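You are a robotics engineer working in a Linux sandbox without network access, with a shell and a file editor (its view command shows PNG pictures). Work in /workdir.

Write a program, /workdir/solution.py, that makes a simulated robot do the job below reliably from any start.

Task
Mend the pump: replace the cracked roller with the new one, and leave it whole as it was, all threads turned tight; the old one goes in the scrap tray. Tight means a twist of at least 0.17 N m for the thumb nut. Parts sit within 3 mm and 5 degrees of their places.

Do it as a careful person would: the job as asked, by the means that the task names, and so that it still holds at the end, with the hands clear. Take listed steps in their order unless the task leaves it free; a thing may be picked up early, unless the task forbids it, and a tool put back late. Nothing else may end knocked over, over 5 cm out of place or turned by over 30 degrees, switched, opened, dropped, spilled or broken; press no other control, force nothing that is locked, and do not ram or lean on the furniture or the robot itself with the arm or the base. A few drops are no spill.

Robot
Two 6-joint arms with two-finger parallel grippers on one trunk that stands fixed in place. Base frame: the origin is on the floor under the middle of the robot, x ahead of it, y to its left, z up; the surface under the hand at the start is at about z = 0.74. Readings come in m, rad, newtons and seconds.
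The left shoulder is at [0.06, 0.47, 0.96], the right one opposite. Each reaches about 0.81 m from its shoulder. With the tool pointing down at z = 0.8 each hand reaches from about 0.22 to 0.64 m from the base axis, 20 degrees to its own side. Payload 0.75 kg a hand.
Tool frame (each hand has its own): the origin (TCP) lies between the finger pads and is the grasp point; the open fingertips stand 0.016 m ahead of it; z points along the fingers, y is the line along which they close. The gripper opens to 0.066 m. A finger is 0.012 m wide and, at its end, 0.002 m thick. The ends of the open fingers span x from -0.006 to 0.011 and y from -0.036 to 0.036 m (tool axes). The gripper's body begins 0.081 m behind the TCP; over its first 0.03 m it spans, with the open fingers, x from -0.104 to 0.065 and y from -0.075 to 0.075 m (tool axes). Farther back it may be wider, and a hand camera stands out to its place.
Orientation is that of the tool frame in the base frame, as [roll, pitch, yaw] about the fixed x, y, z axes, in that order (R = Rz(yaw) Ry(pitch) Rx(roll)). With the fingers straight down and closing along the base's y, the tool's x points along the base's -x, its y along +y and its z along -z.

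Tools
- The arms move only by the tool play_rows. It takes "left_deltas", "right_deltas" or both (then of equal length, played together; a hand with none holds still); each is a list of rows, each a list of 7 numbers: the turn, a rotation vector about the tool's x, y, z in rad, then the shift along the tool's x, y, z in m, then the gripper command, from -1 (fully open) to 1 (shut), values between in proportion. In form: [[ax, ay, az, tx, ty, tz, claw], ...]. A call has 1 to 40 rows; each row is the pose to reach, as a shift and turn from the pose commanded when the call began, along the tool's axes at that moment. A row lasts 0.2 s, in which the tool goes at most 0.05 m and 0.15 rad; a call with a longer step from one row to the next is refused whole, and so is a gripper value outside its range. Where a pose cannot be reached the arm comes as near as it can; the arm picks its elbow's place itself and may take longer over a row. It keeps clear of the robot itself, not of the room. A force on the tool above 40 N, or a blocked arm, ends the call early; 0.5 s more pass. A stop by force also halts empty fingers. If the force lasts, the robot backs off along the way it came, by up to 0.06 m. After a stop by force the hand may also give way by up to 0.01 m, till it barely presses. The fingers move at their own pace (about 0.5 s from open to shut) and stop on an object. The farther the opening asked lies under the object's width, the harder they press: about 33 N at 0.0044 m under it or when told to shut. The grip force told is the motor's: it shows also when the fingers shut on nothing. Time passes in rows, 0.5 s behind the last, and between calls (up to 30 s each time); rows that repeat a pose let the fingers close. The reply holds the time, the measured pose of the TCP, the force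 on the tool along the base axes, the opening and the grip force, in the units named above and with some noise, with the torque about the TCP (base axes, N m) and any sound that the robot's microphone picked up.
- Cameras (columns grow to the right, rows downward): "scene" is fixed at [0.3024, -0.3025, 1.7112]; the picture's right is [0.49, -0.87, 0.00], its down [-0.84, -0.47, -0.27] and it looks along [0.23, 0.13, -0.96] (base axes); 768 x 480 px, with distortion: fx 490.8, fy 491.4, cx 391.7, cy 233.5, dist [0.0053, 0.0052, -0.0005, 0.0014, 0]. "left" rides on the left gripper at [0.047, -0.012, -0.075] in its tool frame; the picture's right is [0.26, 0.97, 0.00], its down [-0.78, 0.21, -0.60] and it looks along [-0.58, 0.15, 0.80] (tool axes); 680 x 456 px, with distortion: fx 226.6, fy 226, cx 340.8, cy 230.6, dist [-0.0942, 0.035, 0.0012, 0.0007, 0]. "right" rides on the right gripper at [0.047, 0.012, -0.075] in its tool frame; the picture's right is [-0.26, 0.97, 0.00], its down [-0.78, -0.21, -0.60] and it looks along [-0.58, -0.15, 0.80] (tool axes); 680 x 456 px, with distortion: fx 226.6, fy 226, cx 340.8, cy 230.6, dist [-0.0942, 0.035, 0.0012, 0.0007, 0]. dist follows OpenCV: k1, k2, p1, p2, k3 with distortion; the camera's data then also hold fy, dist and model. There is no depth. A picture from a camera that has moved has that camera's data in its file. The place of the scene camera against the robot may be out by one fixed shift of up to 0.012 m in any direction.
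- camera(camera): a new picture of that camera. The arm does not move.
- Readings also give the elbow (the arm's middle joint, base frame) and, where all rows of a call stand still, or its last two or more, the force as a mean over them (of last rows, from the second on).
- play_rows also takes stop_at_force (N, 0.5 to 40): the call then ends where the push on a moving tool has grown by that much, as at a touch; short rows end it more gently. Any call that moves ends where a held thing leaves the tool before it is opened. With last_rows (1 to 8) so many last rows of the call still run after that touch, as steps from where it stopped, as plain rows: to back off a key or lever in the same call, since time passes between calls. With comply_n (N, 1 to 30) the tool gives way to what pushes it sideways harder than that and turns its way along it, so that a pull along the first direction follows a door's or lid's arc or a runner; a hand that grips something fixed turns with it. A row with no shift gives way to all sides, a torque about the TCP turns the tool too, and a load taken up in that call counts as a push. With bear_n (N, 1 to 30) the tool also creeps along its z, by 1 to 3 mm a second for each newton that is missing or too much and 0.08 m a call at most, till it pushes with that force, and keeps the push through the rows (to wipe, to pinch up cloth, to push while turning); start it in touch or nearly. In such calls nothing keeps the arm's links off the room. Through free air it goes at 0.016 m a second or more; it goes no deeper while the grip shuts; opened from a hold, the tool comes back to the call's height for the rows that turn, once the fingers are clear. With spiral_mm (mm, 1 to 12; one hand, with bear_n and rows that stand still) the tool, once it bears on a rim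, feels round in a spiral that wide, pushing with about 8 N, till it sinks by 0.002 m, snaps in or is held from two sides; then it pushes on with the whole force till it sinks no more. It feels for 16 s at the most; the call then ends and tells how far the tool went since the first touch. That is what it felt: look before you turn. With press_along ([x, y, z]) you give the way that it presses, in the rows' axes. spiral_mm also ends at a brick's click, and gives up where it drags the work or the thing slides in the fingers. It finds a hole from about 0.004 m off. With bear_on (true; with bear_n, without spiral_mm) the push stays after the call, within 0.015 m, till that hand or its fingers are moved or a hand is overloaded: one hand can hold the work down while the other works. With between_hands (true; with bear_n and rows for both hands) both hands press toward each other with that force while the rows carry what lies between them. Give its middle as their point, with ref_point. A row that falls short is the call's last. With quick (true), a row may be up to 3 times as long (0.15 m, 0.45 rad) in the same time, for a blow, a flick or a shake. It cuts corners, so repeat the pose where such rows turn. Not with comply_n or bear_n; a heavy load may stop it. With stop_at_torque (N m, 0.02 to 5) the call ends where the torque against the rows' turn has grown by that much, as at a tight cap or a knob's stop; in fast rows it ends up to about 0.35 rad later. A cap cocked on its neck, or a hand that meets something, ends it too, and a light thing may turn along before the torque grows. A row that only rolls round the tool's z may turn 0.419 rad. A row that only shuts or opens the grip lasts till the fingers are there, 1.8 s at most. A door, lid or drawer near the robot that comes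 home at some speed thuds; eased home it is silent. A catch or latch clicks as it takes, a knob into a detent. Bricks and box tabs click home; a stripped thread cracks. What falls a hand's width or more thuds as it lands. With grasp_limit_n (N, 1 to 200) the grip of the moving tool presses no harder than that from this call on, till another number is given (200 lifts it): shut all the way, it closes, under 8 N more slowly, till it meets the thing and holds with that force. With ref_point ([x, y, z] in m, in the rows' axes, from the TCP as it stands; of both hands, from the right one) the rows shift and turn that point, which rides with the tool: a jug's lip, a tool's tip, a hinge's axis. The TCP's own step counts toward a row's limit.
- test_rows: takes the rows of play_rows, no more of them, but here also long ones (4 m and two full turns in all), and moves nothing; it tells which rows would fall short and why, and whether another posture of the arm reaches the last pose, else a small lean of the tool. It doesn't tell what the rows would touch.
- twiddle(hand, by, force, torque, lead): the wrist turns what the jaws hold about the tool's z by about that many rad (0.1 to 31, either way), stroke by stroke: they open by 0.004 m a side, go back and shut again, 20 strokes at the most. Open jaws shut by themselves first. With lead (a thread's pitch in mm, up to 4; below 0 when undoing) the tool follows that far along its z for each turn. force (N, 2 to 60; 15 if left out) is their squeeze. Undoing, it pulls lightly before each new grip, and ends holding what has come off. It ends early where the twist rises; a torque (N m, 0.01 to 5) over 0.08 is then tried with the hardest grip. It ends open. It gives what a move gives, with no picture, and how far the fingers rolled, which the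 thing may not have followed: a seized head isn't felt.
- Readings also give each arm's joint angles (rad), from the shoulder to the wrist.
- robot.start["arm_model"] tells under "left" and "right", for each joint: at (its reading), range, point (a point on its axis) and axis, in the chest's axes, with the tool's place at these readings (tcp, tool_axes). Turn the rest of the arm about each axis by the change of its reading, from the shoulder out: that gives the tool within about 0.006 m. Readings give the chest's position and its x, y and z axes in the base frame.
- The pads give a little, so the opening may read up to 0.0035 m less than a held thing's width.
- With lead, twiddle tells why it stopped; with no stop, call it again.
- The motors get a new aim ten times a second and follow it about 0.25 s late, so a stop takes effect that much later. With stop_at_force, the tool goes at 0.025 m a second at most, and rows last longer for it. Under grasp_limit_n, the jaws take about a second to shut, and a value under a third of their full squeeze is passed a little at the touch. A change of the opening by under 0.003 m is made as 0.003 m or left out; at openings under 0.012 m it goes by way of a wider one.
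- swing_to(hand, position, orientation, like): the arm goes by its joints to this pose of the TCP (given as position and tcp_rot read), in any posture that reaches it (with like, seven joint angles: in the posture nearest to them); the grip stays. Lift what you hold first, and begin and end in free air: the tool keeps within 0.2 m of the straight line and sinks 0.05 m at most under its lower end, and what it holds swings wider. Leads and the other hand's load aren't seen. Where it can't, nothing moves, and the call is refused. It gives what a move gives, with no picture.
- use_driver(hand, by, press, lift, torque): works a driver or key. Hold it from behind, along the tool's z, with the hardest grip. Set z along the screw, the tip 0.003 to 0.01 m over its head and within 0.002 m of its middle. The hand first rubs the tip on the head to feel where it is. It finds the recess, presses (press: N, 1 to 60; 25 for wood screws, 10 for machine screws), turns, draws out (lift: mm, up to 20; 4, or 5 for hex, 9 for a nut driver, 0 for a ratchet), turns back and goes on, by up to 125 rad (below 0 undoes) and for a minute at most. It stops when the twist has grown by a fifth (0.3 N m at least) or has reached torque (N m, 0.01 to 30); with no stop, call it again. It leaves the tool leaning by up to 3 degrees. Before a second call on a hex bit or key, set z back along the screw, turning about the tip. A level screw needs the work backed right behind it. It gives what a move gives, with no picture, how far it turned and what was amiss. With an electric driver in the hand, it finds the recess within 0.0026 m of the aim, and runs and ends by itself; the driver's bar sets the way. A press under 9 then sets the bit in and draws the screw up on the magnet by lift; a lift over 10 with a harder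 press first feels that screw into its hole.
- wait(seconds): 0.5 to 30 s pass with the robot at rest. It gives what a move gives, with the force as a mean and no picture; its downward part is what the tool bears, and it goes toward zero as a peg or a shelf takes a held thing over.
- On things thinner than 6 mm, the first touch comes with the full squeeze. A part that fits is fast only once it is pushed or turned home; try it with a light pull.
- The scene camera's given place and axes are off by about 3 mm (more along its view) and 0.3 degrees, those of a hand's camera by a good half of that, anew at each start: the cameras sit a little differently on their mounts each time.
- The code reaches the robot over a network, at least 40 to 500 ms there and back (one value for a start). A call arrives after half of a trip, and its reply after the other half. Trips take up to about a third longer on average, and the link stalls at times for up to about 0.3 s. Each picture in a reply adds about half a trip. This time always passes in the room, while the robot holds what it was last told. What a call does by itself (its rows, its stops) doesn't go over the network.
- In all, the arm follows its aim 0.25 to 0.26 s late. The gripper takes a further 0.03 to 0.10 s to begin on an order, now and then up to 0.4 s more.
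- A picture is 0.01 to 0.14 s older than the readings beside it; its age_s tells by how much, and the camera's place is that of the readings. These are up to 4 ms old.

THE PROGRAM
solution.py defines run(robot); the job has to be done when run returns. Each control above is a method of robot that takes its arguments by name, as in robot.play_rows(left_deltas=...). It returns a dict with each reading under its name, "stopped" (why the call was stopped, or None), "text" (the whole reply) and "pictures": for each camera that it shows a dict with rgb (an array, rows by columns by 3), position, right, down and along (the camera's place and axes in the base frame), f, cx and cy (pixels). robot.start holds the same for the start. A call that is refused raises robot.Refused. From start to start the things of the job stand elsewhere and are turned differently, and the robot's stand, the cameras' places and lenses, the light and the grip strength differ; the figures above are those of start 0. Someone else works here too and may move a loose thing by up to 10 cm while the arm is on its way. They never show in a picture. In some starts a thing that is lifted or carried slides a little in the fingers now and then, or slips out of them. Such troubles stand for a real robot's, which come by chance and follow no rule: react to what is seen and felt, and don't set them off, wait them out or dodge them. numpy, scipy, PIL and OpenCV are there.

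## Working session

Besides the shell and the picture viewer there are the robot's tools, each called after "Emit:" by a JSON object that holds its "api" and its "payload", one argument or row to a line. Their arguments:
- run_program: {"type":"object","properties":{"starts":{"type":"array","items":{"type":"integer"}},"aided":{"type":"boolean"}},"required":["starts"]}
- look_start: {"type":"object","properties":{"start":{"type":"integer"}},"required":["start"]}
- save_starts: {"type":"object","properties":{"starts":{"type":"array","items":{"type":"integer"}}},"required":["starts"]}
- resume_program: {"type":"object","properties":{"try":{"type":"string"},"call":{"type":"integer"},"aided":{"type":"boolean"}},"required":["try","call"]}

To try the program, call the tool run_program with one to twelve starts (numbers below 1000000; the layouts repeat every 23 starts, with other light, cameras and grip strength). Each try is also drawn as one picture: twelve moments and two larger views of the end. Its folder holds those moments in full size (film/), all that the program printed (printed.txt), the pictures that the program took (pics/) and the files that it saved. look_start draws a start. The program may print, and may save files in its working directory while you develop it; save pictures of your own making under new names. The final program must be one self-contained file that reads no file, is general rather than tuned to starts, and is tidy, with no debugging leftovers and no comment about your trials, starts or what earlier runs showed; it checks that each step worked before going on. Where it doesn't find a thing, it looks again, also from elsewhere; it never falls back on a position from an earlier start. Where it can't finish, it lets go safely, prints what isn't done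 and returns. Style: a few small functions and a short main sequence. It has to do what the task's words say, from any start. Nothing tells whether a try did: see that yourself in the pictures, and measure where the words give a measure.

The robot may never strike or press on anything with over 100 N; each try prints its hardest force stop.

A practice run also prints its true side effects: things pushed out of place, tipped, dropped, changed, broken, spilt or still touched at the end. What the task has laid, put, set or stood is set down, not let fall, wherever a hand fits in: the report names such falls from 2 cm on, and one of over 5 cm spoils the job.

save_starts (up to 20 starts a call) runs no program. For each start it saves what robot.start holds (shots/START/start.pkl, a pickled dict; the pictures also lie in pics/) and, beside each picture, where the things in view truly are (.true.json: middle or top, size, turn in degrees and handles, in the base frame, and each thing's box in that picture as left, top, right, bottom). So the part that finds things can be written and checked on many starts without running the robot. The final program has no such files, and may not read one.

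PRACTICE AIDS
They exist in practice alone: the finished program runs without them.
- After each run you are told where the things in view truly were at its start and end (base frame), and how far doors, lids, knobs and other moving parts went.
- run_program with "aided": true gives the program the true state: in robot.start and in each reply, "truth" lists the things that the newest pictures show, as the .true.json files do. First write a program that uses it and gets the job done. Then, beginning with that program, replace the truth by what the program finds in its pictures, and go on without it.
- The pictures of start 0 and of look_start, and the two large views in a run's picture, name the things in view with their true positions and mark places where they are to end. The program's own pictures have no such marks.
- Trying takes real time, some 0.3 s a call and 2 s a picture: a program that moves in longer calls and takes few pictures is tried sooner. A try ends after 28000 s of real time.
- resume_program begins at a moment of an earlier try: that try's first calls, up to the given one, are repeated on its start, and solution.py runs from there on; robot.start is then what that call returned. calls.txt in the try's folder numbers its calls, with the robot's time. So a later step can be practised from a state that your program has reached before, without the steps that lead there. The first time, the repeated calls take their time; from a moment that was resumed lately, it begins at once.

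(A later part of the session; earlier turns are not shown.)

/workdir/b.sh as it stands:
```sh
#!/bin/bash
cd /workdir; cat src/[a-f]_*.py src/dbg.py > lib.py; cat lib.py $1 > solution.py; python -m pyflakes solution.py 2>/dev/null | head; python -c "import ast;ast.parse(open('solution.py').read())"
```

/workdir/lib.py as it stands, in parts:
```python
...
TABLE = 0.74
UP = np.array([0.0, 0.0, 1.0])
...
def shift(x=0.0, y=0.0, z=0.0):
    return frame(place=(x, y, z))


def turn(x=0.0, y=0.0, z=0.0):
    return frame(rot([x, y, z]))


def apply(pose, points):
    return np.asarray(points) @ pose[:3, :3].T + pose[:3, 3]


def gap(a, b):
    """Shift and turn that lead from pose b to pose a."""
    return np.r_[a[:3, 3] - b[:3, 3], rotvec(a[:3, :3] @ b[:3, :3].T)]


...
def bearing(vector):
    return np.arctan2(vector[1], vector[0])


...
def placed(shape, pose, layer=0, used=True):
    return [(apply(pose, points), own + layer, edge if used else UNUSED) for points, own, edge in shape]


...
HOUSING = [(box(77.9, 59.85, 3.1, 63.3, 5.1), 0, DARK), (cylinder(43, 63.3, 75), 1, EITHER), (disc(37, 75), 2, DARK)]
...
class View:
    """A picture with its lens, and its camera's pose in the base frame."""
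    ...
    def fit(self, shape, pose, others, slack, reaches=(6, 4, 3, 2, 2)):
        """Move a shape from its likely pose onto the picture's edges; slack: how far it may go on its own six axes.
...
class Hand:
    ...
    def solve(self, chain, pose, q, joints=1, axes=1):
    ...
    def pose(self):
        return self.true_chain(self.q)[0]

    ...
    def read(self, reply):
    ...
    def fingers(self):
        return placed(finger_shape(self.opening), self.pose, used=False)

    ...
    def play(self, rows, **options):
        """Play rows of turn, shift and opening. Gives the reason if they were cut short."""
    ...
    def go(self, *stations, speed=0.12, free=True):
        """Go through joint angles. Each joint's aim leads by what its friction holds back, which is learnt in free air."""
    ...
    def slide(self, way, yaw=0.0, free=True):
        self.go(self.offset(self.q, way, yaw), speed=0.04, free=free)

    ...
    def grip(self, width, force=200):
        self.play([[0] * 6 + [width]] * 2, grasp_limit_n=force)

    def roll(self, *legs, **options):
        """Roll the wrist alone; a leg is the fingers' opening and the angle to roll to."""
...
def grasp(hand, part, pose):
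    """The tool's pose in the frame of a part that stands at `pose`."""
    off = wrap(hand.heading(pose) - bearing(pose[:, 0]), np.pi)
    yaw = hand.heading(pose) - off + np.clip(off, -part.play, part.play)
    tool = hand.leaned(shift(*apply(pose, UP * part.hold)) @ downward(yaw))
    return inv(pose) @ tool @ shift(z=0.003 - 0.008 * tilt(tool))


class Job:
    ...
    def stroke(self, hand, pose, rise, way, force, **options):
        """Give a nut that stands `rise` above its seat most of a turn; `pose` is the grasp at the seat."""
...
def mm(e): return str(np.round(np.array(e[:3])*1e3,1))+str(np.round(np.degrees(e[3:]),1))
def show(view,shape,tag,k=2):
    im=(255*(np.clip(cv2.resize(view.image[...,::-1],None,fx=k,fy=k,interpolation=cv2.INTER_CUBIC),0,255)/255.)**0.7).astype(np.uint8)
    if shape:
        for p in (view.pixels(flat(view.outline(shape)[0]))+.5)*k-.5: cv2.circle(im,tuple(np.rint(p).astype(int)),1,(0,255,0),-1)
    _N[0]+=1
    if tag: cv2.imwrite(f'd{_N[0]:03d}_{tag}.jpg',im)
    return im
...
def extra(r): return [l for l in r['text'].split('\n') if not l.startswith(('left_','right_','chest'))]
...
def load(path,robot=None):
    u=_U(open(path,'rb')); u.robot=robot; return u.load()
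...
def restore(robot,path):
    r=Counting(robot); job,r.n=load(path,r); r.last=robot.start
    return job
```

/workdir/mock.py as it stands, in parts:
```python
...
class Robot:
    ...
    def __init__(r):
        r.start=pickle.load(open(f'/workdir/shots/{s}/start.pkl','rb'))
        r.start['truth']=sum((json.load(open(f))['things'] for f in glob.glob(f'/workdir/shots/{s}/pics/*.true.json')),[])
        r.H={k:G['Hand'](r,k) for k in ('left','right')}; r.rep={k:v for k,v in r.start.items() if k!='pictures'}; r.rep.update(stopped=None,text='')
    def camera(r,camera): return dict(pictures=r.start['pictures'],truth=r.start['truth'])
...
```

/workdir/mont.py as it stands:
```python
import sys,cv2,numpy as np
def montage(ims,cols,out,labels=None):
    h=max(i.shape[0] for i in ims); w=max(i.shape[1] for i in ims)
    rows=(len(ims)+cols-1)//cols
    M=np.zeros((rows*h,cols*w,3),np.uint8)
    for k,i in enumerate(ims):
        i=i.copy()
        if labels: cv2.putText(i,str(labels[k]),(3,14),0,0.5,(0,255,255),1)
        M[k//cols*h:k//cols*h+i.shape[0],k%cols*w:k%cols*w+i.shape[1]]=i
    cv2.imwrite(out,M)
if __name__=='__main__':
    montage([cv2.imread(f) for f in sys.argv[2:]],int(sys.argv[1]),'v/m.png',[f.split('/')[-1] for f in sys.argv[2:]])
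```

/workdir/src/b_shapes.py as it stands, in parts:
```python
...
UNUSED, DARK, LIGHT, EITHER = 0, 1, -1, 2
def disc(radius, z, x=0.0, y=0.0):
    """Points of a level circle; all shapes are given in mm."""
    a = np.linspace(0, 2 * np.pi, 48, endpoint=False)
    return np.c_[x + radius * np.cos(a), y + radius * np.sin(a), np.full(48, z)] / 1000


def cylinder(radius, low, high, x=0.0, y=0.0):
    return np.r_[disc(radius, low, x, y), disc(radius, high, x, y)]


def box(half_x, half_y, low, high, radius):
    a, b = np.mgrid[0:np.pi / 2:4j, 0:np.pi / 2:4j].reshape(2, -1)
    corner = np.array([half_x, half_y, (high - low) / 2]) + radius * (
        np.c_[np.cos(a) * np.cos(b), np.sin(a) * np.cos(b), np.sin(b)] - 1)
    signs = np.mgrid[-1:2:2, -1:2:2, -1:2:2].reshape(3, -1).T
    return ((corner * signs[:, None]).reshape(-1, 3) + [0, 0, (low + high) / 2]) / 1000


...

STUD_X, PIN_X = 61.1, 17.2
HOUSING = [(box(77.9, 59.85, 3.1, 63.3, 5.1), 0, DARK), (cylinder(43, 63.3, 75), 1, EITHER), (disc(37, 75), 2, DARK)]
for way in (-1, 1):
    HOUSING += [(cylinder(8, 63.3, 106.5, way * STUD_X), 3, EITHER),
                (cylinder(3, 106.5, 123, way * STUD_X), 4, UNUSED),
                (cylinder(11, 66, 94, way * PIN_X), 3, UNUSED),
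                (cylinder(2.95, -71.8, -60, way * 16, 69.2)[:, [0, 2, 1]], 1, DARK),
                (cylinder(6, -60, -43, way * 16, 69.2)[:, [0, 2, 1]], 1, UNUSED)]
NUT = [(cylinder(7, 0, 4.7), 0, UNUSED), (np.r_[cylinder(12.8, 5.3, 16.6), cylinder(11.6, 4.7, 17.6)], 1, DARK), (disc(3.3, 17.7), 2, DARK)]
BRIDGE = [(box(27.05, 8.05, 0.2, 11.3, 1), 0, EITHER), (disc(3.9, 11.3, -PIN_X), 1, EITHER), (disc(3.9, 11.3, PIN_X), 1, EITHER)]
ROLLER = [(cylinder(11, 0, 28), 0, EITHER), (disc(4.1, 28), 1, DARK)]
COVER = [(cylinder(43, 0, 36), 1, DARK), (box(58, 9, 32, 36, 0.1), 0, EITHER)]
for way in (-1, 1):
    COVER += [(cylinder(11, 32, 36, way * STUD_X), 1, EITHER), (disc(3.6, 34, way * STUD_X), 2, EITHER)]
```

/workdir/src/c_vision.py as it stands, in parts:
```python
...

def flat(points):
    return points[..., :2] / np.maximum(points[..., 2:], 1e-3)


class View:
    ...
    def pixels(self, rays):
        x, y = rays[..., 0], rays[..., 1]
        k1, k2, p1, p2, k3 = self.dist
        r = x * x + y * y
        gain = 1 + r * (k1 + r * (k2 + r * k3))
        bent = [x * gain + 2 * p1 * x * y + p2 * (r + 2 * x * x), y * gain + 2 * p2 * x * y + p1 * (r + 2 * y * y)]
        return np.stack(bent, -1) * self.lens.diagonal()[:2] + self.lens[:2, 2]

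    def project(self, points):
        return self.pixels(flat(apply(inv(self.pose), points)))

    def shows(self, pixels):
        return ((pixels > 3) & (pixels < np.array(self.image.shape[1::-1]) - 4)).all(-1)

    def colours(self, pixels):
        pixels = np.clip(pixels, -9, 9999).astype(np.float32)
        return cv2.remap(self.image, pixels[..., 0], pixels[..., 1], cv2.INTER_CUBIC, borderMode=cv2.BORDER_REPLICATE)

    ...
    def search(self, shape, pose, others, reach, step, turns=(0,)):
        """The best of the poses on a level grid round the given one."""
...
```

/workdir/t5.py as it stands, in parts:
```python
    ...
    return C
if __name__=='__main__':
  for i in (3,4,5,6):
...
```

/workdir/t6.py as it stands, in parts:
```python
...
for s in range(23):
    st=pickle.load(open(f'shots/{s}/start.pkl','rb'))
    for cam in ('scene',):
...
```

```bash
cd /workdir && cat > e17.py <<'E'
def run(robot):
    job=restore(robot,'/workdir/runs/022_start4/ck_half.pkl'); h=job.right; nut=job.nuts[0]
    seat=job.pump@nut.seat; pose=seat@grasp(h,nut,seat)
    def lag(): return np.round((h.solve(h.chain,h.aim,h.q)-h.q)*1e3).astype(int)
    def pump():
        r=job.robot.camera(camera='right'); v=View(r['pictures']['right']); v.pose=h.pose@h.mount
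        shape = HOUSING + sum((placed(part.shape, part.seat, 5 + 3 * k, False) for k, part in enumerate(job.mounted) if part is not job.cover), [])
        p,q,_=v.fit(shape,job.pump,h.fingers(),[.01]*3+[.05]*3)
        return mm(gap(p,job.pump)),[o['yaw'] for o in r['truth'] if ('nut' in o['name'] and o['centre'][2]>.8) or 'hous' in o['name']]
    job.stroke(h,pose,.0015,1,9)
    h.roll((.035,-2.8))
    st=h.play([[0,0,a,0,0,0,0] for a in np.linspace(0,5.6,40)],grasp_limit_n=200,stop_at_torque=.15)
    print(st,'q',h.q[5].round(3),'twist',round(h.twist,3),'lag',lag(),pump())
    h.go(h.q,free=False)
    print('q',h.q[5].round(3),'twist',round(h.twist,3),'lag',lag(),h.force,pump())
    for k in range(18):
        st=h.play([[0,0,.05,0,0,0,0]]*4)
        print(k,st,'q',h.q[5].round(3),'twist',round(h.twist,2),'lag',lag()[5],h.force[2],pump(),[l for l in extra(h.reply)[1:] if 'joints allow' not in l and 'mean' not in l])
        if st: break
    print(h.reply['text'])
    h.grip(.04); h.slide(UP*.03)
E
./b.sh e17.py
```

```text
(no output)
```

Emit:
{"api": "resume_program", "payload": {
  "try": "022_start4",
  "call": 271,
  "aided": true
}}

```text
start 4: the program ran to its end; ended at 618 s after 46 calls; force stops 0; side effects: none; picture: runs/024_start4/film.png
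truly, at the start (base frame, m): dosing pump housing middle [0.455, -0.143, 0.801], turned -126.0 degrees; pump roller middle [0.47, -0.132, 0.82], turned -126.0 degrees; new roller middle [0.636, 0.119, 0.751], turned -94.0 degrees; roller bridge middle [0.46, -0.146, 0.84], turned -126.0 degrees; pump cover middle [0.46, -0.146, 0.841], turned -126.0 degrees; thumb nut middle [0.496, -0.097, 0.86], turned -126.0 degrees; thumb nut middle [0.425, -0.196, 0.86], turned -126.0 degrees; cracked roller middle [0.45, -0.16, 0.82], turned -126.0 degrees; scrap tray top [0.629, -0.381, 0.744], turned -110.0 degrees; doser spares board middle [0.568, 0.155, 0.75], turned -93.0 degrees
truly, at the end (base frame, m): dosing pump housing middle [0.455, -0.143, 0.801], turned -126.0 degrees; pump roller middle [0.47, -0.133, 0.82], turned -126.0 degrees; new roller middle [0.636, 0.119, 0.751], turned -94.0 degrees; roller bridge middle [0.46, -0.146, 0.84], turned -126.0 degrees; pump cover middle [0.461, -0.146, 0.841], turned -126.0 degrees; thumb nut middle [0.403, -0.452, 0.749], turned -122.0 degrees; thumb nut middle [0.424, -0.196, 0.86], turned -120.0 degrees; cracked roller middle [0.45, -0.16, 0.82], turned -126.0 degrees; scrap tray top [0.629, -0.381, 0.744], turned -110.0 degrees; scrap tray middle [0.629, -0.381, 0.752], turned -110.0 degrees; doser spares board middle [0.568, 0.155, 0.75], turned -93.0 degrees; doser leaflet middle [0.817, -0.023, 0.873], turned -79.0 degrees
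13.0]) []
1 None q 1.827 twist 0.4 lag 51 -3.8 ('[-0.3  0.7 -0. ][ 0.3 -0.  -0.2]', [-126.0, -115.0]) []
2 None q 1.875 twist 0.42 lag 52 -4.5 ('[-0.3  0.6 -0.1][ 0.2  0.  -0.2]', [-126.0, -115.0]) []
3 None q 1.934 twist 0.32 lag 44 -4.5 ('[-0.3  0.5 -0.1][ 0.2  0.1 -0.3]', [-126.0, -115.0]) []
4 None q 1.983 twist 0.31 lag 44 -3.4 ('[-0.2  0.5 -0.1][ 0.2 -0.  -0.3]', [-126.0, -116.0]) []
5 None q 2.044 twist 0.23 lag 34 -4.1 ('[-0.1  0.6 -0. ][ 0.3  0.  -0.2]', [-126.0, -116.0]) []
6 None q 2.084 twist 0.3 lag 44 -2.4 ('[-0.1  0.7  0. ][ 0.3 -0.1 -0.2]', [-126.0, -116.0]) []
7 None q 2.126 twist 0.37 lag 52 -2.4 ('[-0.1  0.7 -0. ][ 0.3 -0.  -0.2]', [-126.0, -116.0]) []
8 None q 2.173 twist 0.46 lag 55 -2.2 ('[-0.1  0.7 -0.1][ 0.3 -0.  -0.2]', [-126.0, -117.0]) []
9 None q 2.223 twist 0.43 lag 55 -3.0 ('[-0.1  0.6 -0.1][ 0.2 -0.  -0.2]', [-126.0, -118.0]) []
10 None q 2.281 twist 0.32 lag 47 -2.5 ('[-0.1  0.6 -0.1][ 0.3 -0.1 -0.2]', [-126.0, -118.0]) []
11 None q 2.324 twist 0.38 lag 54 -3.3 ('[-0.1  0.6 -0.1][ 0.3 -0.  -0.2]', [-126.0, -118.0]) []
12 None q 2.378 twist 0.37 lag 50 -3.4 ('[-0.1  0.6 -0.1][ 0.3 -0.1 -0.2]', [-126.0, -119.0]) []
13 None q 2.428 twist 0.3 lag 50 -2.5 ('[-0.   0.5 -0.2][ 0.3 -0.1 -0.3]', [-126.0, -119.0]) []
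14 None q 2.482 twist 0.31 lag 46 -1.9 ('[ 0.   0.6 -0.2][ 0.4 -0.1 -0.2]', [-126.0, -119.0]) []
15 None q 2.532 twist 0.27 lag 46 -3.0 ('[ 0.1  0.5 -0.1][ 0.2 -0.2 -0.2]', [-126.0, -119.0]) []
16 None q 2.572 twist 0.42 lag 56 -3.4 ('[-0.   0.4 -0.2][ 0.3 -0.2 -0.2]', [-126.0, -120.0]) []
17 None q 2.62 twist 0.4 lag 58 -4.3 ('[-0.   0.4 -0.3][ 0.2 -0.2 -0.2]', [-126.0, -120.0]) []
clock: 613.7
left_position: [0.3285, 0.3598, 0.9654]
left_tcp_rot: [-3.141, -0.026, 2.744]
left_ft_force: [0.1, -0.1, -0.2]
left_mean force: [-0.74, 0.24, -0.33]
left_moment: [-0.02, -0.11, -0.01]
left_opening: 0.0659
left_finger_force: 0.1
left_joint angles: [0.389, -0.154, 0.0, 2.066, 0.0, 1.257, -0.009]
left_elbow: [0.0721, 0.465, 1.266]
right_position: [0.4245, -0.1964, 0.873]
right_tcp_rot: [-3.112, 0.021, 1.152]
right_ft_force: [10.7, 8.6, -4.3]
right_mean force: [11.19, 8.6, -3.41]
right_moment: [-0.22, 0.04, 0.41]
right_opening: 0.0234
right_finger_force: 32.5
right_joint angles: [0.637, 0.475, 0.0, 1.532, 0.017, 1.166, 2.62]
right_elbow: [0.2129, -0.3572, 1.2]
right joints allow a turn about the tool's z of: [0.349, -5.585]
chest position: [0.0002, 0.0001, 0.9601]
chest axes: [[1.0, 0.0, -0.0001], [0.0, 1.0, 0.0], [0.0001, 0.0, 1.0]]
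```

```bash
cd /workdir && cut -c1-260 runs/024_start4/printed.txt | head -7
```

```text
    miss [ 0.4  0.  -2.7][ 0.4 -0.9 -0. ]
    miss [-0.6 -0.1  1.3][ 0.5 -0.8 -0.6]
stroke t 563.3 p [ 424.6 -195.   858.9] op 0.0246 F [1.8 0.8 0.6] M [ 0.14  0.04 -0.03] gf 8.4 []
stopped in row 34 (right hand): the torque grew by the amount asked; the commanded pose is now the measured one q 1.778 twist -0.288 lag [0 0 0 0 0 0] ('[-0.2  0.8  0. ][ 0.4  0.  -0.2]', [-126.0, -113.0])
q 1.769 twist -0.247 lag [  0 -26   0   0   0   8] [ 4.1  5.2 -5.9] ('[-0.2  0.7  0. ][ 0.4  0.  -0.3]', [-126.0, -112.0])
0 None q 1.782 twist 0.35 lag 46 -5.4 ('[-0.2  0.8 -0. ][ 0.4 -0.  -0.2]', [-126.0, -113.0]) []
1 None q 1.827 twist 0.4 lag 51 -3.8 ('[-0.3  0.7 -0. ][ 0.3 -0.  -0.2]', [-126.0, -115.0]) []
```

```bash
cd /workdir && nproc && cat > t7.py <<'E'
from lib import *
import json,glob
def things(s):
    T={}
    for f in glob.glob(f'shots/{s}/pics/*.true.json'):
        for o in json.load(open(f))['things']:
            if 'centre' in o: T[o['name']]=o
    return T
if __name__=='__main__':
  for s in range(23):
    T=things(s); g=lambda n:(T[n]['centre'][:2],T[n]['yaw']) if n in T else None
    r=T.get('new roller')
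    ex=''
    if r:
        d=np.array(r['centre'][:2])-[.06,.47]; b=T.get('doser spares board')
        ex=f"z{r['centre'][2]} t{r['tilt']} d{norm(d):.3f} hd{np.degrees(bearing(d)):.0f} pump{norm(np.subtract(r['centre'],T['pump cover']['centre'])[:2]):.2f}" if 'pump cover' in T else ''
        if b: ex+=' inb'+str(np.round(apply(inv(shift(*b['centre'])@turn(z=np.radians(b['yaw']))),r['centre'])[:2]*1e3))
    print(s,'P',g('dosing pump housing'),'T',g('scrap tray'),'B',g('doser spares board'),'R',g('new roller'),ex)
E
python t7.py
```

```text
2
0 P ([0.529, -0.137], -117.0) T ([0.516, -0.374], -91.0) B ([0.546, 0.141], -78.0) R ([0.587, 0.146], 110.0) z0.762 t0 d0.619 hd-32 pump0.29 inb[ 4. 41.]
1 P ([0.429, 0.052], -135.0) T ([0.525, -0.239], -85.0) B ([0.531, 0.244], -90.0) R ([0.603, 0.219], 87.0) z0.751 t90 d0.598 hd-25 pump0.24 inb[25. 72.]
2 P ([0.507, -0.104], -118.0) T ([0.51, -0.39], -107.0) B ([0.536, 0.158], -95.0) R ([0.471, 0.215], -119.0) z0.751 t90 d0.484 hd-32 pump0.32 inb[-51. -70.]
3 P ([0.482, 0.067], -73.0) T ([0.55, -0.223], -80.0) B ([0.587, 0.339], -97.0) R ([0.615, 0.249], -167.0) z0.754 t0 d0.597 hd-22 pump0.22 inb[86. 39.]
4 P ([0.455, -0.143], -126.0) T None B ([0.568, 0.155], -93.0) R ([0.636, 0.119], -94.0) z0.751 t90 d0.675 hd-31 pump0.32 inb[32. 70.]
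5 P ([0.456, -0.063], -145.0) T ([0.57, -0.377], -107.0) B ([0.552, 0.147], -73.0) R ([0.585, 0.178], 48.0) z0.762 t0 d0.601 hd-29 pump0.28 inb[-20.  41.]
6 P ([0.465, -0.069], -140.0) T None B ([0.587, 0.131], -86.0) R ([0.537, 0.207], 11.0) z0.751 t90 d0.545 hd-29 pump0.29 inb[-79. -45.]
7 P ([0.471, 0.067], -29.0) T None B ([0.621, 0.271], -107.0) R ([0.56, 0.306], -108.0) z0.751 t90 d0.526 hd-18 pump0.25 inb[-16. -69.]
8 P ([0.46, -0.059], -83.0) T ([0.546, -0.304], -87.0) B ([0.549, 0.196], -97.0) R ([0.564, 0.263], -10.0) z0.751 t90 d0.545 hd-22 pump0.34 inb[-68.   7.]
9 P ([0.456, -0.087], -63.0) T ([0.575, -0.302], -66.0) B ([0.581, 0.192], -92.0) R ([0.581, 0.268], -175.0) z0.751 t90 d0.559 hd-21 pump0.37 inb[-76.  -3.]
10 P ([0.417, 0.053], -144.0) T ([0.497, -0.267], -87.0) B ([0.501, 0.236], -108.0) R ([0.553, 0.267], 52.0) z0.762 t0 d0.533 hd-22 pump0.26 inb[-46.  40.]
11 P ([0.503, -0.094], -123.0) T ([0.546, -0.308], -90.0) B ([0.633, 0.147], -60.0) R ([0.589, 0.212], -156.0) z0.751 t90 d0.589 hd-26 pump0.32 inb[-78.  -6.]
12 P ([0.526, -0.103], -117.0) T ([0.509, -0.358], -94.0) B ([0.51, 0.17], -72.0) R ([0.474, 0.146], -66.0) z0.762 t0 d0.526 hd-38 pump0.26 inb[ 12. -42.]
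13 P ([0.464, -0.068], -52.0) T ([0.5, -0.299], -117.0) B ([0.522, 0.214], -81.0) R ([0.496, 0.188], -161.0) z0.762 t0 d0.519 hd-33 pump0.25 inb[ 22. -30.]
14 P ([0.464, -0.077], -102.0) T ([0.562, -0.342], -88.0) B ([0.526, 0.146], -100.0) R ([0.597, 0.102], -97.0) z0.751 t90 d0.651 hd-34 pump0.22 inb[31. 78.]
15 P ([0.434, -0.002], -114.0) T ([0.524, -0.311], -72.0) B ([0.495, 0.228], -68.0) R ([0.586, 0.195], -149.0) z0.754 t0 d0.594 hd-28 pump0.25 inb[65. 72.]
16 P ([0.467, -0.088], -117.0) T None B ([0.533, 0.211], -98.0) R ([0.557, 0.16], -76.0) z0.762 t0 d0.586 hd-32 pump0.26 inb[47. 31.]
17 P ([0.437, -0.074], -120.0) T ([0.501, -0.299], -115.0) B ([0.538, 0.171], -118.0) R ([0.561, 0.197], 9.0) z0.762 t0 d0.571 hd-29 pump0.30 inb[-34.   8.]
18 P ([0.443, -0.094], -22.0) T ([0.555, -0.314], -76.0) B ([0.552, 0.171], -97.0) R ([0.583, 0.129], 14.0) z0.762 t0 d0.624 hd-33 pump0.26 inb[38. 36.]
19 P ([0.355, -0.016], -140.0) T ([0.549, -0.264], -88.0) B ([0.53, 0.239], -78.0) R ([0.578, 0.222], 91.0) z0.762 t0 d0.574 hd-26 pump0.33 inb[27. 43.]
20 P ([0.441, -0.035], -97.0) T ([0.57, -0.223], -123.0) B ([0.516, 0.237], -117.0) R ([0.545, 0.249], 59.0) z0.762 t0 d0.533 hd-24 pump0.30 inb[-24.  20.]
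21 P ([0.475, -0.077], -168.0) T ([0.622, -0.288], -105.0) B ([0.55, 0.23], -80.0) R ([0.523, 0.142], -27.0) z0.754 t0 d0.567 hd-35 pump0.23 inb[ 82. -42.]
22 P ([0.516, -0.102], -110.0) T ([0.582, -0.333], -66.0) B ([0.512, 0.132], -87.0) R ([0.542, 0.209], 169.0) z0.754 t0 d0.548 hd-28 pump0.31 inb[-75.  34.]
```

```bash
cd /workdir && python - <<'E'
p='src/b_shapes.py'; s=open(p).read()
s=s[:s.index('STUD_X, PIN_X')]+'''STUD_X, PIN_X = 61.1, 17.2
HOUSING = [(box(77.9, 59.85, 3.1, 63.3, 5.1), 0, DARK), (cylinder(43, 63.3, 75), 1, EITHER), (disc(37, 75), 2, DARK)]
COVER = [(cylinder(43, 0, 36), 1, DARK), (box(58, 9, 32, 36, 0.1), 0, EITHER)]
BRIDGE = [(box(27.05, 8.05, 0.2, 11.3, 1), 0, EITHER)]
for way in (-1, 1):
    HOUSING += [(cylinder(8, 63.3, 106.5, way * STUD_X), 3, EITHER),  # post
                (cylinder(3, 106.5, 123, way * STUD_X), 4, UNUSED),  # stud
                (cylinder(11, 66, 94, way * PIN_X), 3, UNUSED)]  # roller
    HOUSING += [(cylinder(6, way * 43, way * 72, x, 69.2)[:, [0, 2, 1]], 1, UNUSED) for x in (-16, 16)]  # tube ends
    COVER += [(cylinder(11, 32, 36, way * STUD_X), 1, EITHER), (disc(3.6, 34, way * STUD_X), 2, EITHER)]
    BRIDGE += [(disc(3.9, 11.3, way * PIN_X), 1, EITHER)]
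NUT = [(cylinder(7, 0, 4.7), 0, UNUSED), (np.r_[cylinder(12.8, 5.3, 16.6), cylinder(11.6, 4.7, 17.6)], 1, DARK),
       (disc(3.3, 17.7), 2, DARK)]
ROLLER = [(cylinder(11, 0, 28), 0, EITHER), (disc(4.1, 28), 1, DARK)]
TRAY = [(slab(65, 50, 15, 25, 12), 0, DARK)]
BOARD = [(slab(50, 50, 0, 8, 10), 0, DARK)]

'''
s=s.replace('''def box(''','''def slab(half_x, half_y, low, high, radius):
    return np.vstack([cylinder(radius, low, high, x * (half_x - radius), y * (half_y - radius))
                      for x in (-1, 1) for y in (-1, 1)])


def box(''')
open(p,'w').write(s)
p='src/c_vision.py'; s=open(p).read()
s=s.replace("r = x * x + y * y\n","r = np.minimum(x * x + y * y, 5)\n")
s=s.rstrip('\n')+'''

    def tones(self, points):
        """Redness, blueness and brightness (logarithmic) at a grid of points; NaN outside the picture."""
        rays = flat(apply(inv(self.pose), points))
        pixels = self.pixels(np.clip(rays, -3, 3))
        tones = np.log(np.maximum(self.colours(pixels), 0) + 10) @ [[1, 0, 1 / 3], [-1, -1, 1 / 3], [0, 1, 1 / 3]]
        return np.where(self.shows(pixels)[..., None], tones, np.nan)

    def patches(self, thing):
        """Places, the best first, where a patch of the thing's colour and size shows on the table."""
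        grid = BENCH + UP * thing.height / 2
        tones = self.tones(grid)
        tones -= np.median(tones[tones[..., 2] >= np.nanquantile(tones[..., 2], 0.6)], axis=0)
        alike = np.nan_to_num(np.exp(-np.square((tones - thing.tone) / thing.spread).sum(2) / 2))
        size = thing.radius / CELL
        merit = cv2.GaussianBlur(alike, (0, 0), 0.5 * size) - 1.5 * cv2.GaussianBlur(alike, (0, 0), 2 * size)
        places = []
        while len(places) < 4 and merit.max() > 0.04:
            places.append(BENCH.reshape(-1, 3)[merit.argmax()])
            merit[norm(BENCH - places[-1], axis=2) < 2 * thing.radius] = 0
        return places

    def match(self, thing, place, others):
        """The way of lying near a place that suits the picture best, and how well it does."""
        fits = []
        for rest in thing.rests:
            step = 0.001 + 0.04 * thing.radius
            turns = np.arange(0, 2 * np.pi, 2 * step / thing.radius)
            pose = self.search(placed(thing.shape, rest), shift(*place), others, 5 * step, step, turns) @ rest
            slack = np.r_[0.005, 0.005, 0.005, 0.005 + 0.2 * abs(pose[2, :3])]
            fits.append(self.fit(thing.shape, pose, others, slack, (3, 3, 2, 2))[:2])
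        return max(fits, key=lambda fit: fit[1])


class Thing:
    """A shape that stands on its origin. Its tone is told against the table's; it can rest on so many sides."""

    def __init__(self, name, shape, tone, sides=1):
        points = np.vstack([solid[0] for solid in shape])
        self.name, self.shape, self.pose = name, shape, None
        self.radius, self.height = norm(points[:, :2], axis=1).max(), points[:, 2].max()
        self.tone = np.array(tone)
        self.spread = np.r_[[0.02 + 0.25 * norm(tone[:2]) + 0.03 * abs(tone[2])] * 2, 0.3 + 0.15 * abs(tone[2])]
        tipped = [turn(x=k * np.pi / 2) @ shift(z=-self.height / 2) for k in range(sides)]
        self.rests = [shift(z=-apply(pose, points)[:, 2].min()) @ pose for pose in tipped]

'''
s=s.replace('''def flat(points):''','''CELL = 0.002
BENCH = np.mgrid[0.17:0.76:CELL, -0.6:0.6:CELL, TABLE:TABLE:1j][..., 0].transpose(1, 2, 0)


def flat(points):''')
open(p,'w').write(s)
E
./b.sh e17.py; cat > t8.py <<'E'
from t7 import *
import time
from mont import montage
TH={'pump cover':Thing('pump',HOUSING,(-.11,.22,-.78)),'scrap tray':Thing('tray',TRAY,(.89,.11,-.75)),'doser spares board':Thing('board',BOARD,(-.56,.15,-.5)),'new roller':Thing('roller',ROLLER,(-.03,.09,0),2)}
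ims=[]
for s in range(23):
    T=things(s); v=View(pickle.load(open(f'shots/{s}/start.pkl','rb'))['pictures']['scene']); out=f'{s}'
    sh=[]
    for n,t in TH.items():
        t0=time.time(); P=v.patches(t)
        d=lambda p: int(norm(p[:2]-T[n]['centre'][:2])*1e3) if n in T else -1
        out+=f' | {t.name[0]}'
        for k,p in enumerate(P):
            if t.name=='roller': out+=f' {d(p)}'; continue
            pose,q=v.match(t,p,[]); out+=f' {d(p)}>{d(pose[:3,3])}:{q:.2f}'
            if k==0: sh+=placed(t.shape,pose); out+=f'z{(pose[2,3]-TABLE)*1e3:.0f}'
    print(out,flush=True)
    if s in (0,4,10,19): ims.append(show(v,sh,'',2)[100:800,200:1200])
montage(ims,2,'v/m.png')
E
time python t8.py
```

```text
0 | p 12>8:0.81z1 427>427:0.12 508>517:0.20 743>720:0.15 | t 22>10:0.73z-16 | b 15>8:0.74z1 | r 445 471 420 273
1 | p 648>657:0.12z-5 50>22:0.31 699>702:0.21 338>356:0.39 | t 7>26:0.64z-14 | b 8>3:0.85z2 | r 3 235 315 368
2 | p 59>28:0.40z-3 660>686:0.27 373>379:0.10 246>223:0.33 | t 17>27:0.62z-16 | b 14>11:0.98z0 | r 13 377 386 304
3 | p 669>692:0.13z-6 41>19:0.44 740>743:0.15 687>670:0.16 | t 31>26:0.62z-16 | b 43>24:0.38z-1 | r 229 144 7 352
4 | p 50>24:0.35z-5 452>457:0.17 323>339:0.23 | t -1>-1:0.55z-15 | b 24>6:0.87z-0 | r 9 310 289 345
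5 | p 40>19:0.42z-2 298>290:0.28 | t 14>28:0.66z-16 | b 6>8:0.91z1 | r 18 199 239 189
6 | p 44>21:0.32z-3 701>714:0.23 685>710:0.38 | t -1>-1:0.62z-14 | b 27>15:0.96z1 | r 21 236 374 393
7 | p 26>5:0.85z2 350>374:0.12 | t -1>-1:0.69z-13 | b 3>3:0.96z2 | r 8 217 305 314
8 | p 58>36:0.40z-2 292>267:0.31 718>723:0.13 512>522:0.33 | t 9>3:0.68z-11 | b 2>4:0.96z1 | r 3 324 510 327
9 | p 56>38:0.44z-3 695>700:0.37 654>639:0.31 297>298:0.38 | t 7>21:0.49z-15 | b 9>4:0.95z2 | r 8 234 409 389
10 | p 28>15:0.37z-2 469>492:0.28 387>386:0.22 713>721:0.17 | t 7>16:0.92z-16 | b 9>5:0.90z5 | r 383 11 319 363
11 | p 56>30:0.49z-3 605>631:0.27 | t 11>5:0.78z-18 | b 7>7:0.99z-1 | r 4 316 315 333
12 | p 495>471:0.16z-3 376>362:0.10 65>52:0.31 247>229:0.24 | t | b 25>18:0.97z4 | r 22 226 281 244
13 | p 52>42:0.44z-3 722>697:0.28 676>664:0.28 485>475:0.33 | t 13>1:0.94z-17 | b 14>4:1.00z1 | r 22 238 316 278
14 | p 50>32:0.24z-4 288>304:0.30 198>202:0.13 | t 32>21:0.47z-15 | b 18>9:0.79z0 | r 2 170 406 368
15 | p 681>651:0.17z-3 66>44:0.40 319>314:0.38 638>656:0.19 | t 16>13:0.65z-17 | b 11>6:0.96z-0 | r 18 238 381 79
16 | p 52>24:0.55z-3 745>731:0.28 518>516:0.29 428>443:0.20 | t -1>-1:0.75z-11 | b 11>4:0.94z1 | r 20 281 342 186
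17 | p 52>48:0.32z-4 401>406:0.40 419>427:0.40 308>291:0.34 | t 7>15:0.38z-13 | b 10>2:0.98z-2 | r 5 285 326 643
18 | p 727>744:0.22z-2 290>298:0.13 428>414:0.17 19>6:0.81 | t 30>15:0.45z-15 | b 31>13:0.50z1 | r 11 393 418 369
19 | p 52>19:0.45z-5 589>608:0.13 666>680:0.24 501>494:0.40 | t 6>12:0.72z-12 | b 8>4:0.90z-0 | r 240 334 4 309
20 | p 62>42:0.27z-4 660>651:0.23 316>302:0.34 706>718:0.25 | t 14>13:0.70z-19 | b 16>9:0.97z1 | r 30 270 410 437
21 | p 517>492:0.19z-4 45>23:0.30 316>337:0.15 272>281:0.29 | t 32>18:0.40z-17 | b 30>31:0.34z1 | r 548 11 236 529
22 | p 52>27:0.35z-3 524>516:0.16 248>246:0.28 411>404:0.22 | t 34>27:0.38z-15 | b 14>14:1.00z-1 | r 26 294 538 345
real	1m12.203s
user	1m12.272s
sys	0m0.370s
```

View /workdir/v/m.png

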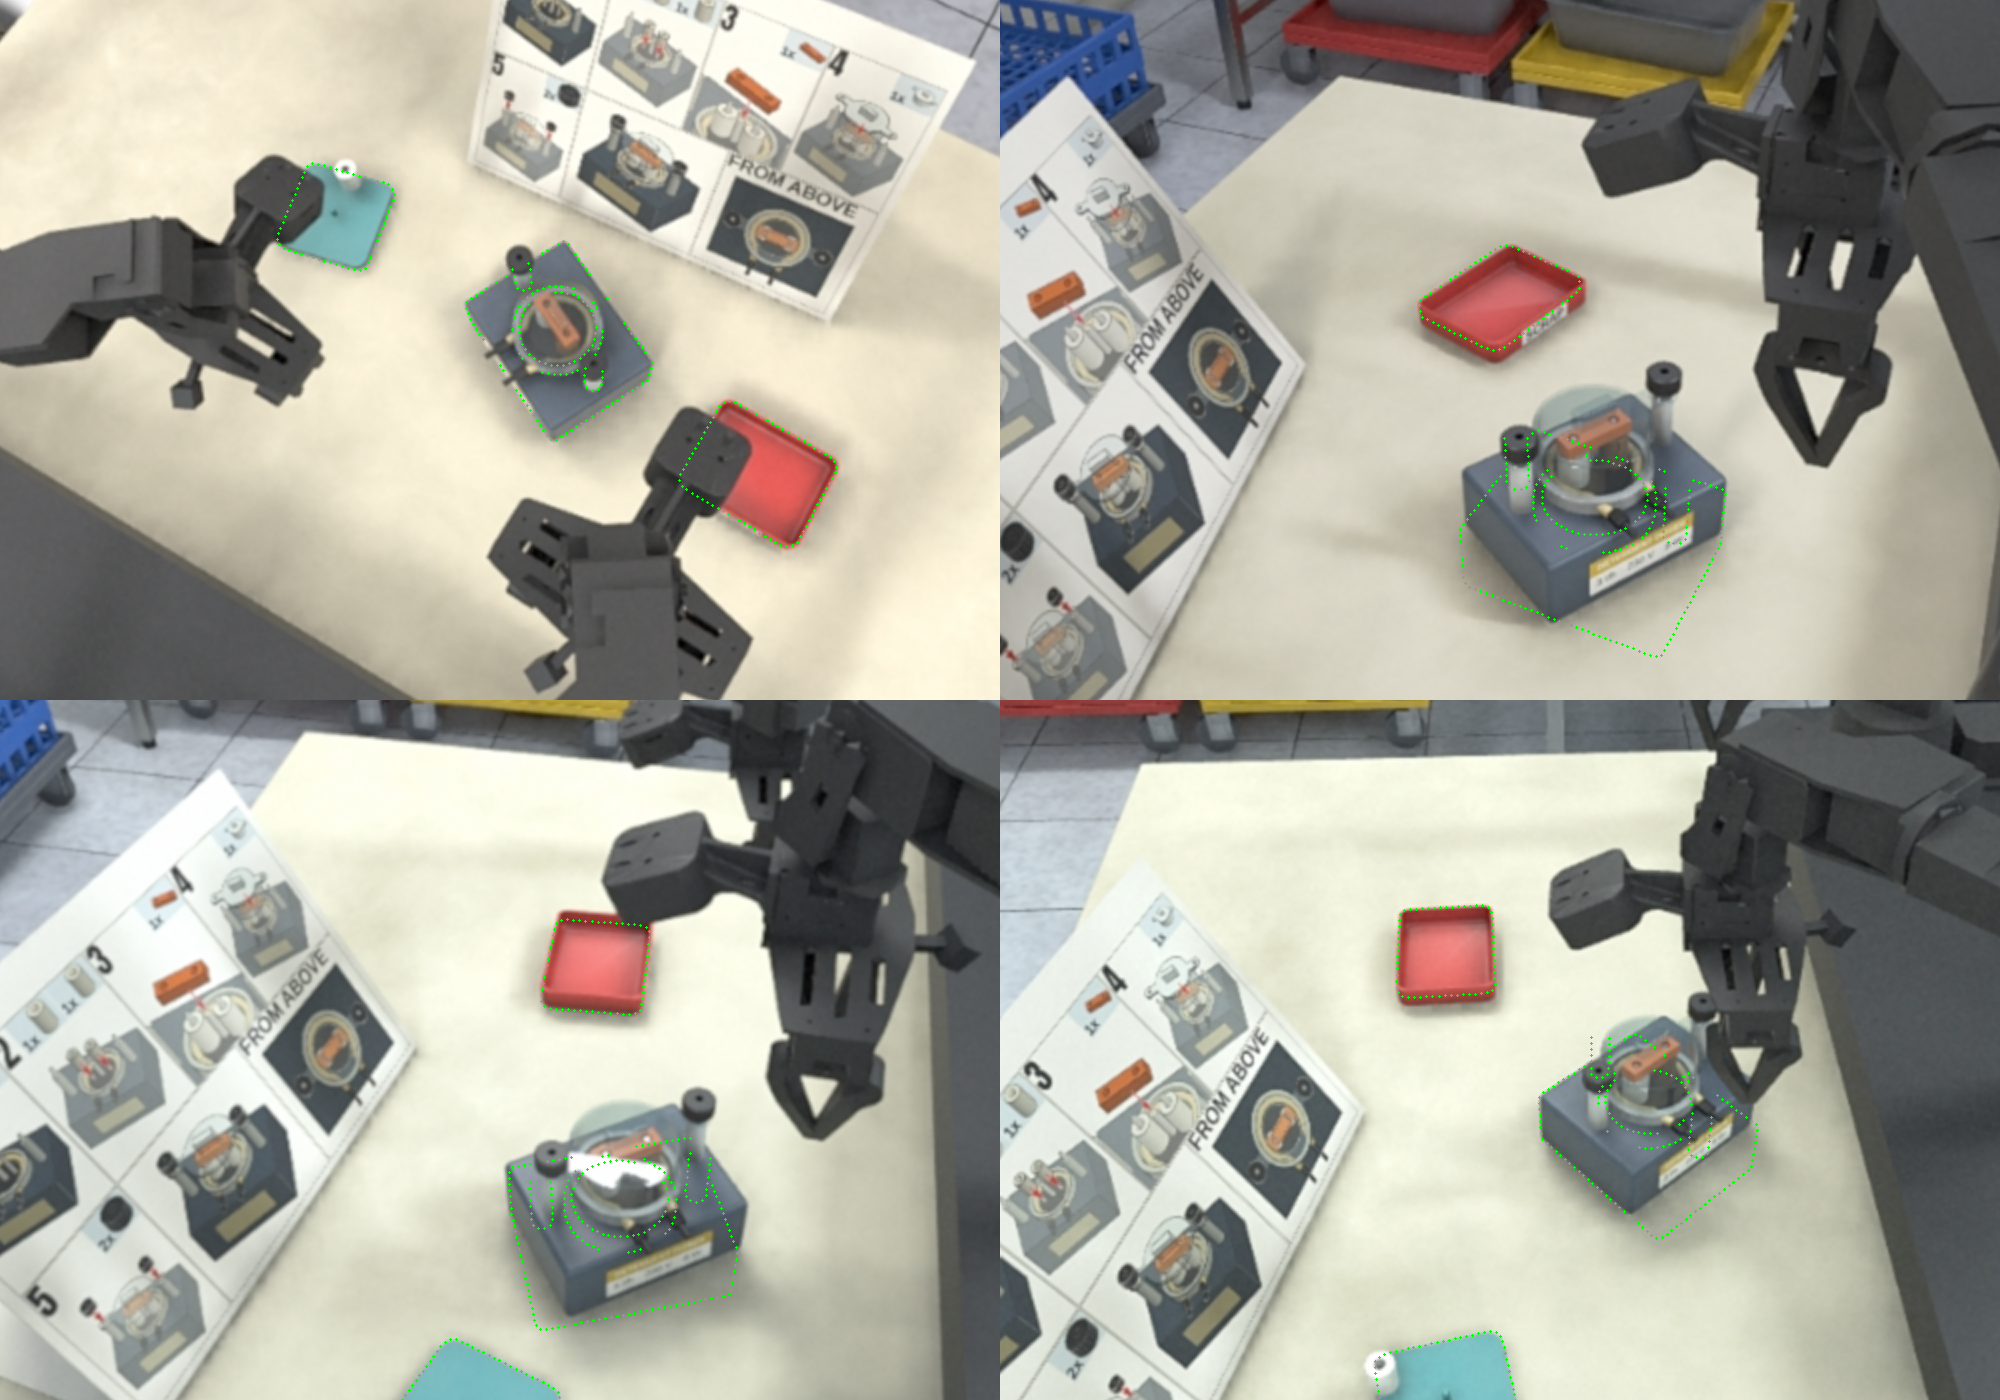

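```bash
cd /workdir && python - <<'E'
p='src/b_shapes.py'; s=open(p).read()
s=s.replace("slab(65, 50, 15, 25, 12)","slab(65, 50, 1, 25, 10)")
s=s.replace("NUT = [(cylinder(7, 0, 4.7), 0, UNUSED), (np.r_[cylinder(12.8, 5.3, 16.6), cylinder(11.6, 4.7, 17.6)], 1, DARK),","NUT = [(np.r_[cylinder(12.8, 5.3, 16.6), cylinder(11.6, 4.7, 17.6)], 1, DARK), (cylinder(7, 0, 4.7), 0, UNUSED),")
open(p,'w').write(s)
p='src/c_vision.py'; s=open(p).read()
s=s.replace("norm(points[:, :2], axis=1).max(), points[:, 2].max()","norm(points[:, :2], axis=1).max(), shape[0][0][:, 2].max()")
s=s.replace("""        tipped = [turn(x=k * np.pi / 2) @ shift(z=-self.height / 2) for k in range(sides)]
        self.rests = [shift(""","""        tipped = [turn(x=k * np.pi / 2) @ shift(z=-self.height / 2) for k in range(1, sides)]
        self.rests = [shift()] + [shift(""")
s=s.replace("5 * step, step","7 * step, step")
open(p,'w').write(s)
E
./b.sh e17.py; time python t8.py
```

```text
0 | p 13>7:0.82z2 429>408:0.12 526>503:0.24 748>777:0.10 | t 22>6:0.53z-1 | b 15>8:0.74z1 | r 445 471 420 273
1 | p 30>3:0.89z4 343>324:0.30 372>371:0.30 | t 7>9:1.00z-1 | b 8>3:0.85z2 | r 3 235 315 368
2 | p 23>9:0.90z2 746>715:0.30 383>381:0.10 343>378:0.14 | t 17>17:0.82z-6 | b 14>11:0.98z0 | r 13 377 386 304
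3 | p 23>9:0.89z-2 721>702:0.19 669>693:0.05 571>580:0.10 | t 29>8:0.59z-2 | b 43>14:0.49z-0 | r 229 144 7 352
4 | p 34>8:0.93z1 538>503:0.10 387>385:0.39 | t -1>-1:0.65z1 | b 24>6:0.87z-0 | r 9 310 289 345
5 | p 35>8:0.89z5 | t 14>12:0.77z0 | b 6>8:0.91z1 | r 18 199 239 189
6 | p 14>9:0.86z4 730>763:0.15 688>701:0.38 677>697:0.14 | t -1>-1:0.81z-5 | b 27>15:0.96z1 | r 21 236 374 393
7 | p 16>5:0.85z3 343>376:0.14 320>318:0.26 | t -1>-1:0.84z-6 | b 3>3:0.96z2 | r 8 217 305 314
8 | p 32>2:0.83z-1 572>564:0.26 293>262:0.27 436>393:0.24 | t 9>2:0.86z-8 | b 2>4:0.96z1 | r 3 324 510 327
9 | p 28>3:0.92z3 683>711:0.39 311>294:0.32 | t 7>5:0.67z0 | b 9>4:0.95z2 | r 8 234 409 389
10 | p 18>4:0.86z7 513>494:0.22 377>370:0.32 337>327:0.28 | t 7>14:0.83z0 | b 9>5:0.90z5 | r 383 11 319 363
11 | p 35>7:0.87z-1 605>570:0.22 295>289:0.25 | t 11>7:0.45z1 | b 7>7:0.99z-1 | r 4 316 315 333
12 | p 495>462:0.30z0 371>339:0.16 56>18:0.74 335>315:0.32 | t | b 25>18:0.97z4 | r 22 226 281 244
13 | p 31>4:0.89z4 679>661:0.30 517>483:0.26 297>314:0.34 | t 13>1:0.96z-2 | b 14>4:1.00z1 | r 22 238 316 278
14 | p 41>23:0.31z1 226>249:0.28 288>283:0.35 | t 32>6:0.52z-1 | b 18>9:0.79z0 | r 2 170 406 368
15 | p 38>6:0.85z0 681>660:0.26 328>369:0.43 628>610:0.27 | t 16>6:0.54z-1 | b 11>6:0.96z-0 | r 18 238 381 79
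16 | p 36>2:0.88z-0 561>536:0.34 301>317:0.43 | t -1>-1:0.61z-4 | b 11>4:0.94z1 | r 20 281 342 186
17 | p 36>2:0.93z-3 345>330:0.36 501>499:0.12 459>435:0.27 | t 7>4:0.51z0 | b 10>2:0.98z-2 | r 5 285 326 643
18 | p 293>298:0.14z1 754>773:0.26 443>411:0.14 15>6:0.85 | t 30>11:0.42z-1 | b 31>6:0.68z1 | r 11 393 418 369
19 | p 31>4:0.83z1 488>494:0.42 364>331:0.31 338>345:0.31 | t 6>2:0.69z-1 | b 8>4:0.90z-0 | r 240 334 4 309
20 | p 32>7:0.91z-1 311>279:0.41 | t 14>2:0.96z-8 | b 16>9:0.97z1 | r 30 270 410 437
21 | p 41>7:0.68z-1 517>483:0.11 307>280:0.22 324>352:0.15 | t 32>11:0.47z1 | b 30>4:0.62z-0 | r 548 11 236 529
22 | p 32>11:0.83z1 534>519:0.09 238>228:0.35 413>431:0.20 | t 34>13:0.53z-1 | b 14>14:1.00z-1 | r 26 294 538 345
real	2m6.198s
user	2m6.145s
sys	0m0.425s
```

```bash
cd /workdir && python - <<'E'
p='src/c_vision.py'; s=open(p).read()
s=s.replace("7 * step, step","10 * step, step").replace("np.arange(0, 2 * np.pi, 2 * step","np.arange(0, np.pi, 2 * step")
open(p,'w').write(s)
E
./b.sh e17.py; cat > t9.py <<'E'
from t7 import *
from mont import montage
t=Thing('tray',TRAY,(.89,.11,-.75))
ims=[];lab=[]
def crop(v,shape,k=4,w=400,h=300):
    im=show(v,shape,'',k); c=(v.project(np.vstack([s[0] for s in shape]).mean(0))*k).astype(int)
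    im=cv2.copyMakeBorder(im,600,600,600,600,0); return im[c[1]+600-h//2:c[1]+600+h//2,c[0]+600-w//2:c[0]+600+w//2]
if __name__=='__main__':
  for s in (0,3,4,9,11,14,15,16,17,18,21,22,1,13,20,12):
    v=View(pickle.load(open(f'shots/{s}/start.pkl','rb'))['pictures']['scene']); T=things(s)
    for p in v.patches(t)[:1]:
        pose,q=v.match(t,p,[]); ims.append(crop(v,placed(t.shape,pose))); lab.append(f"{s} {q:.2f} {T.get('scrap tray',{}).get('size')}")
  montage(ims,4,'v/m.png',lab)
E
python t9.py
```

```text
(no output)
```

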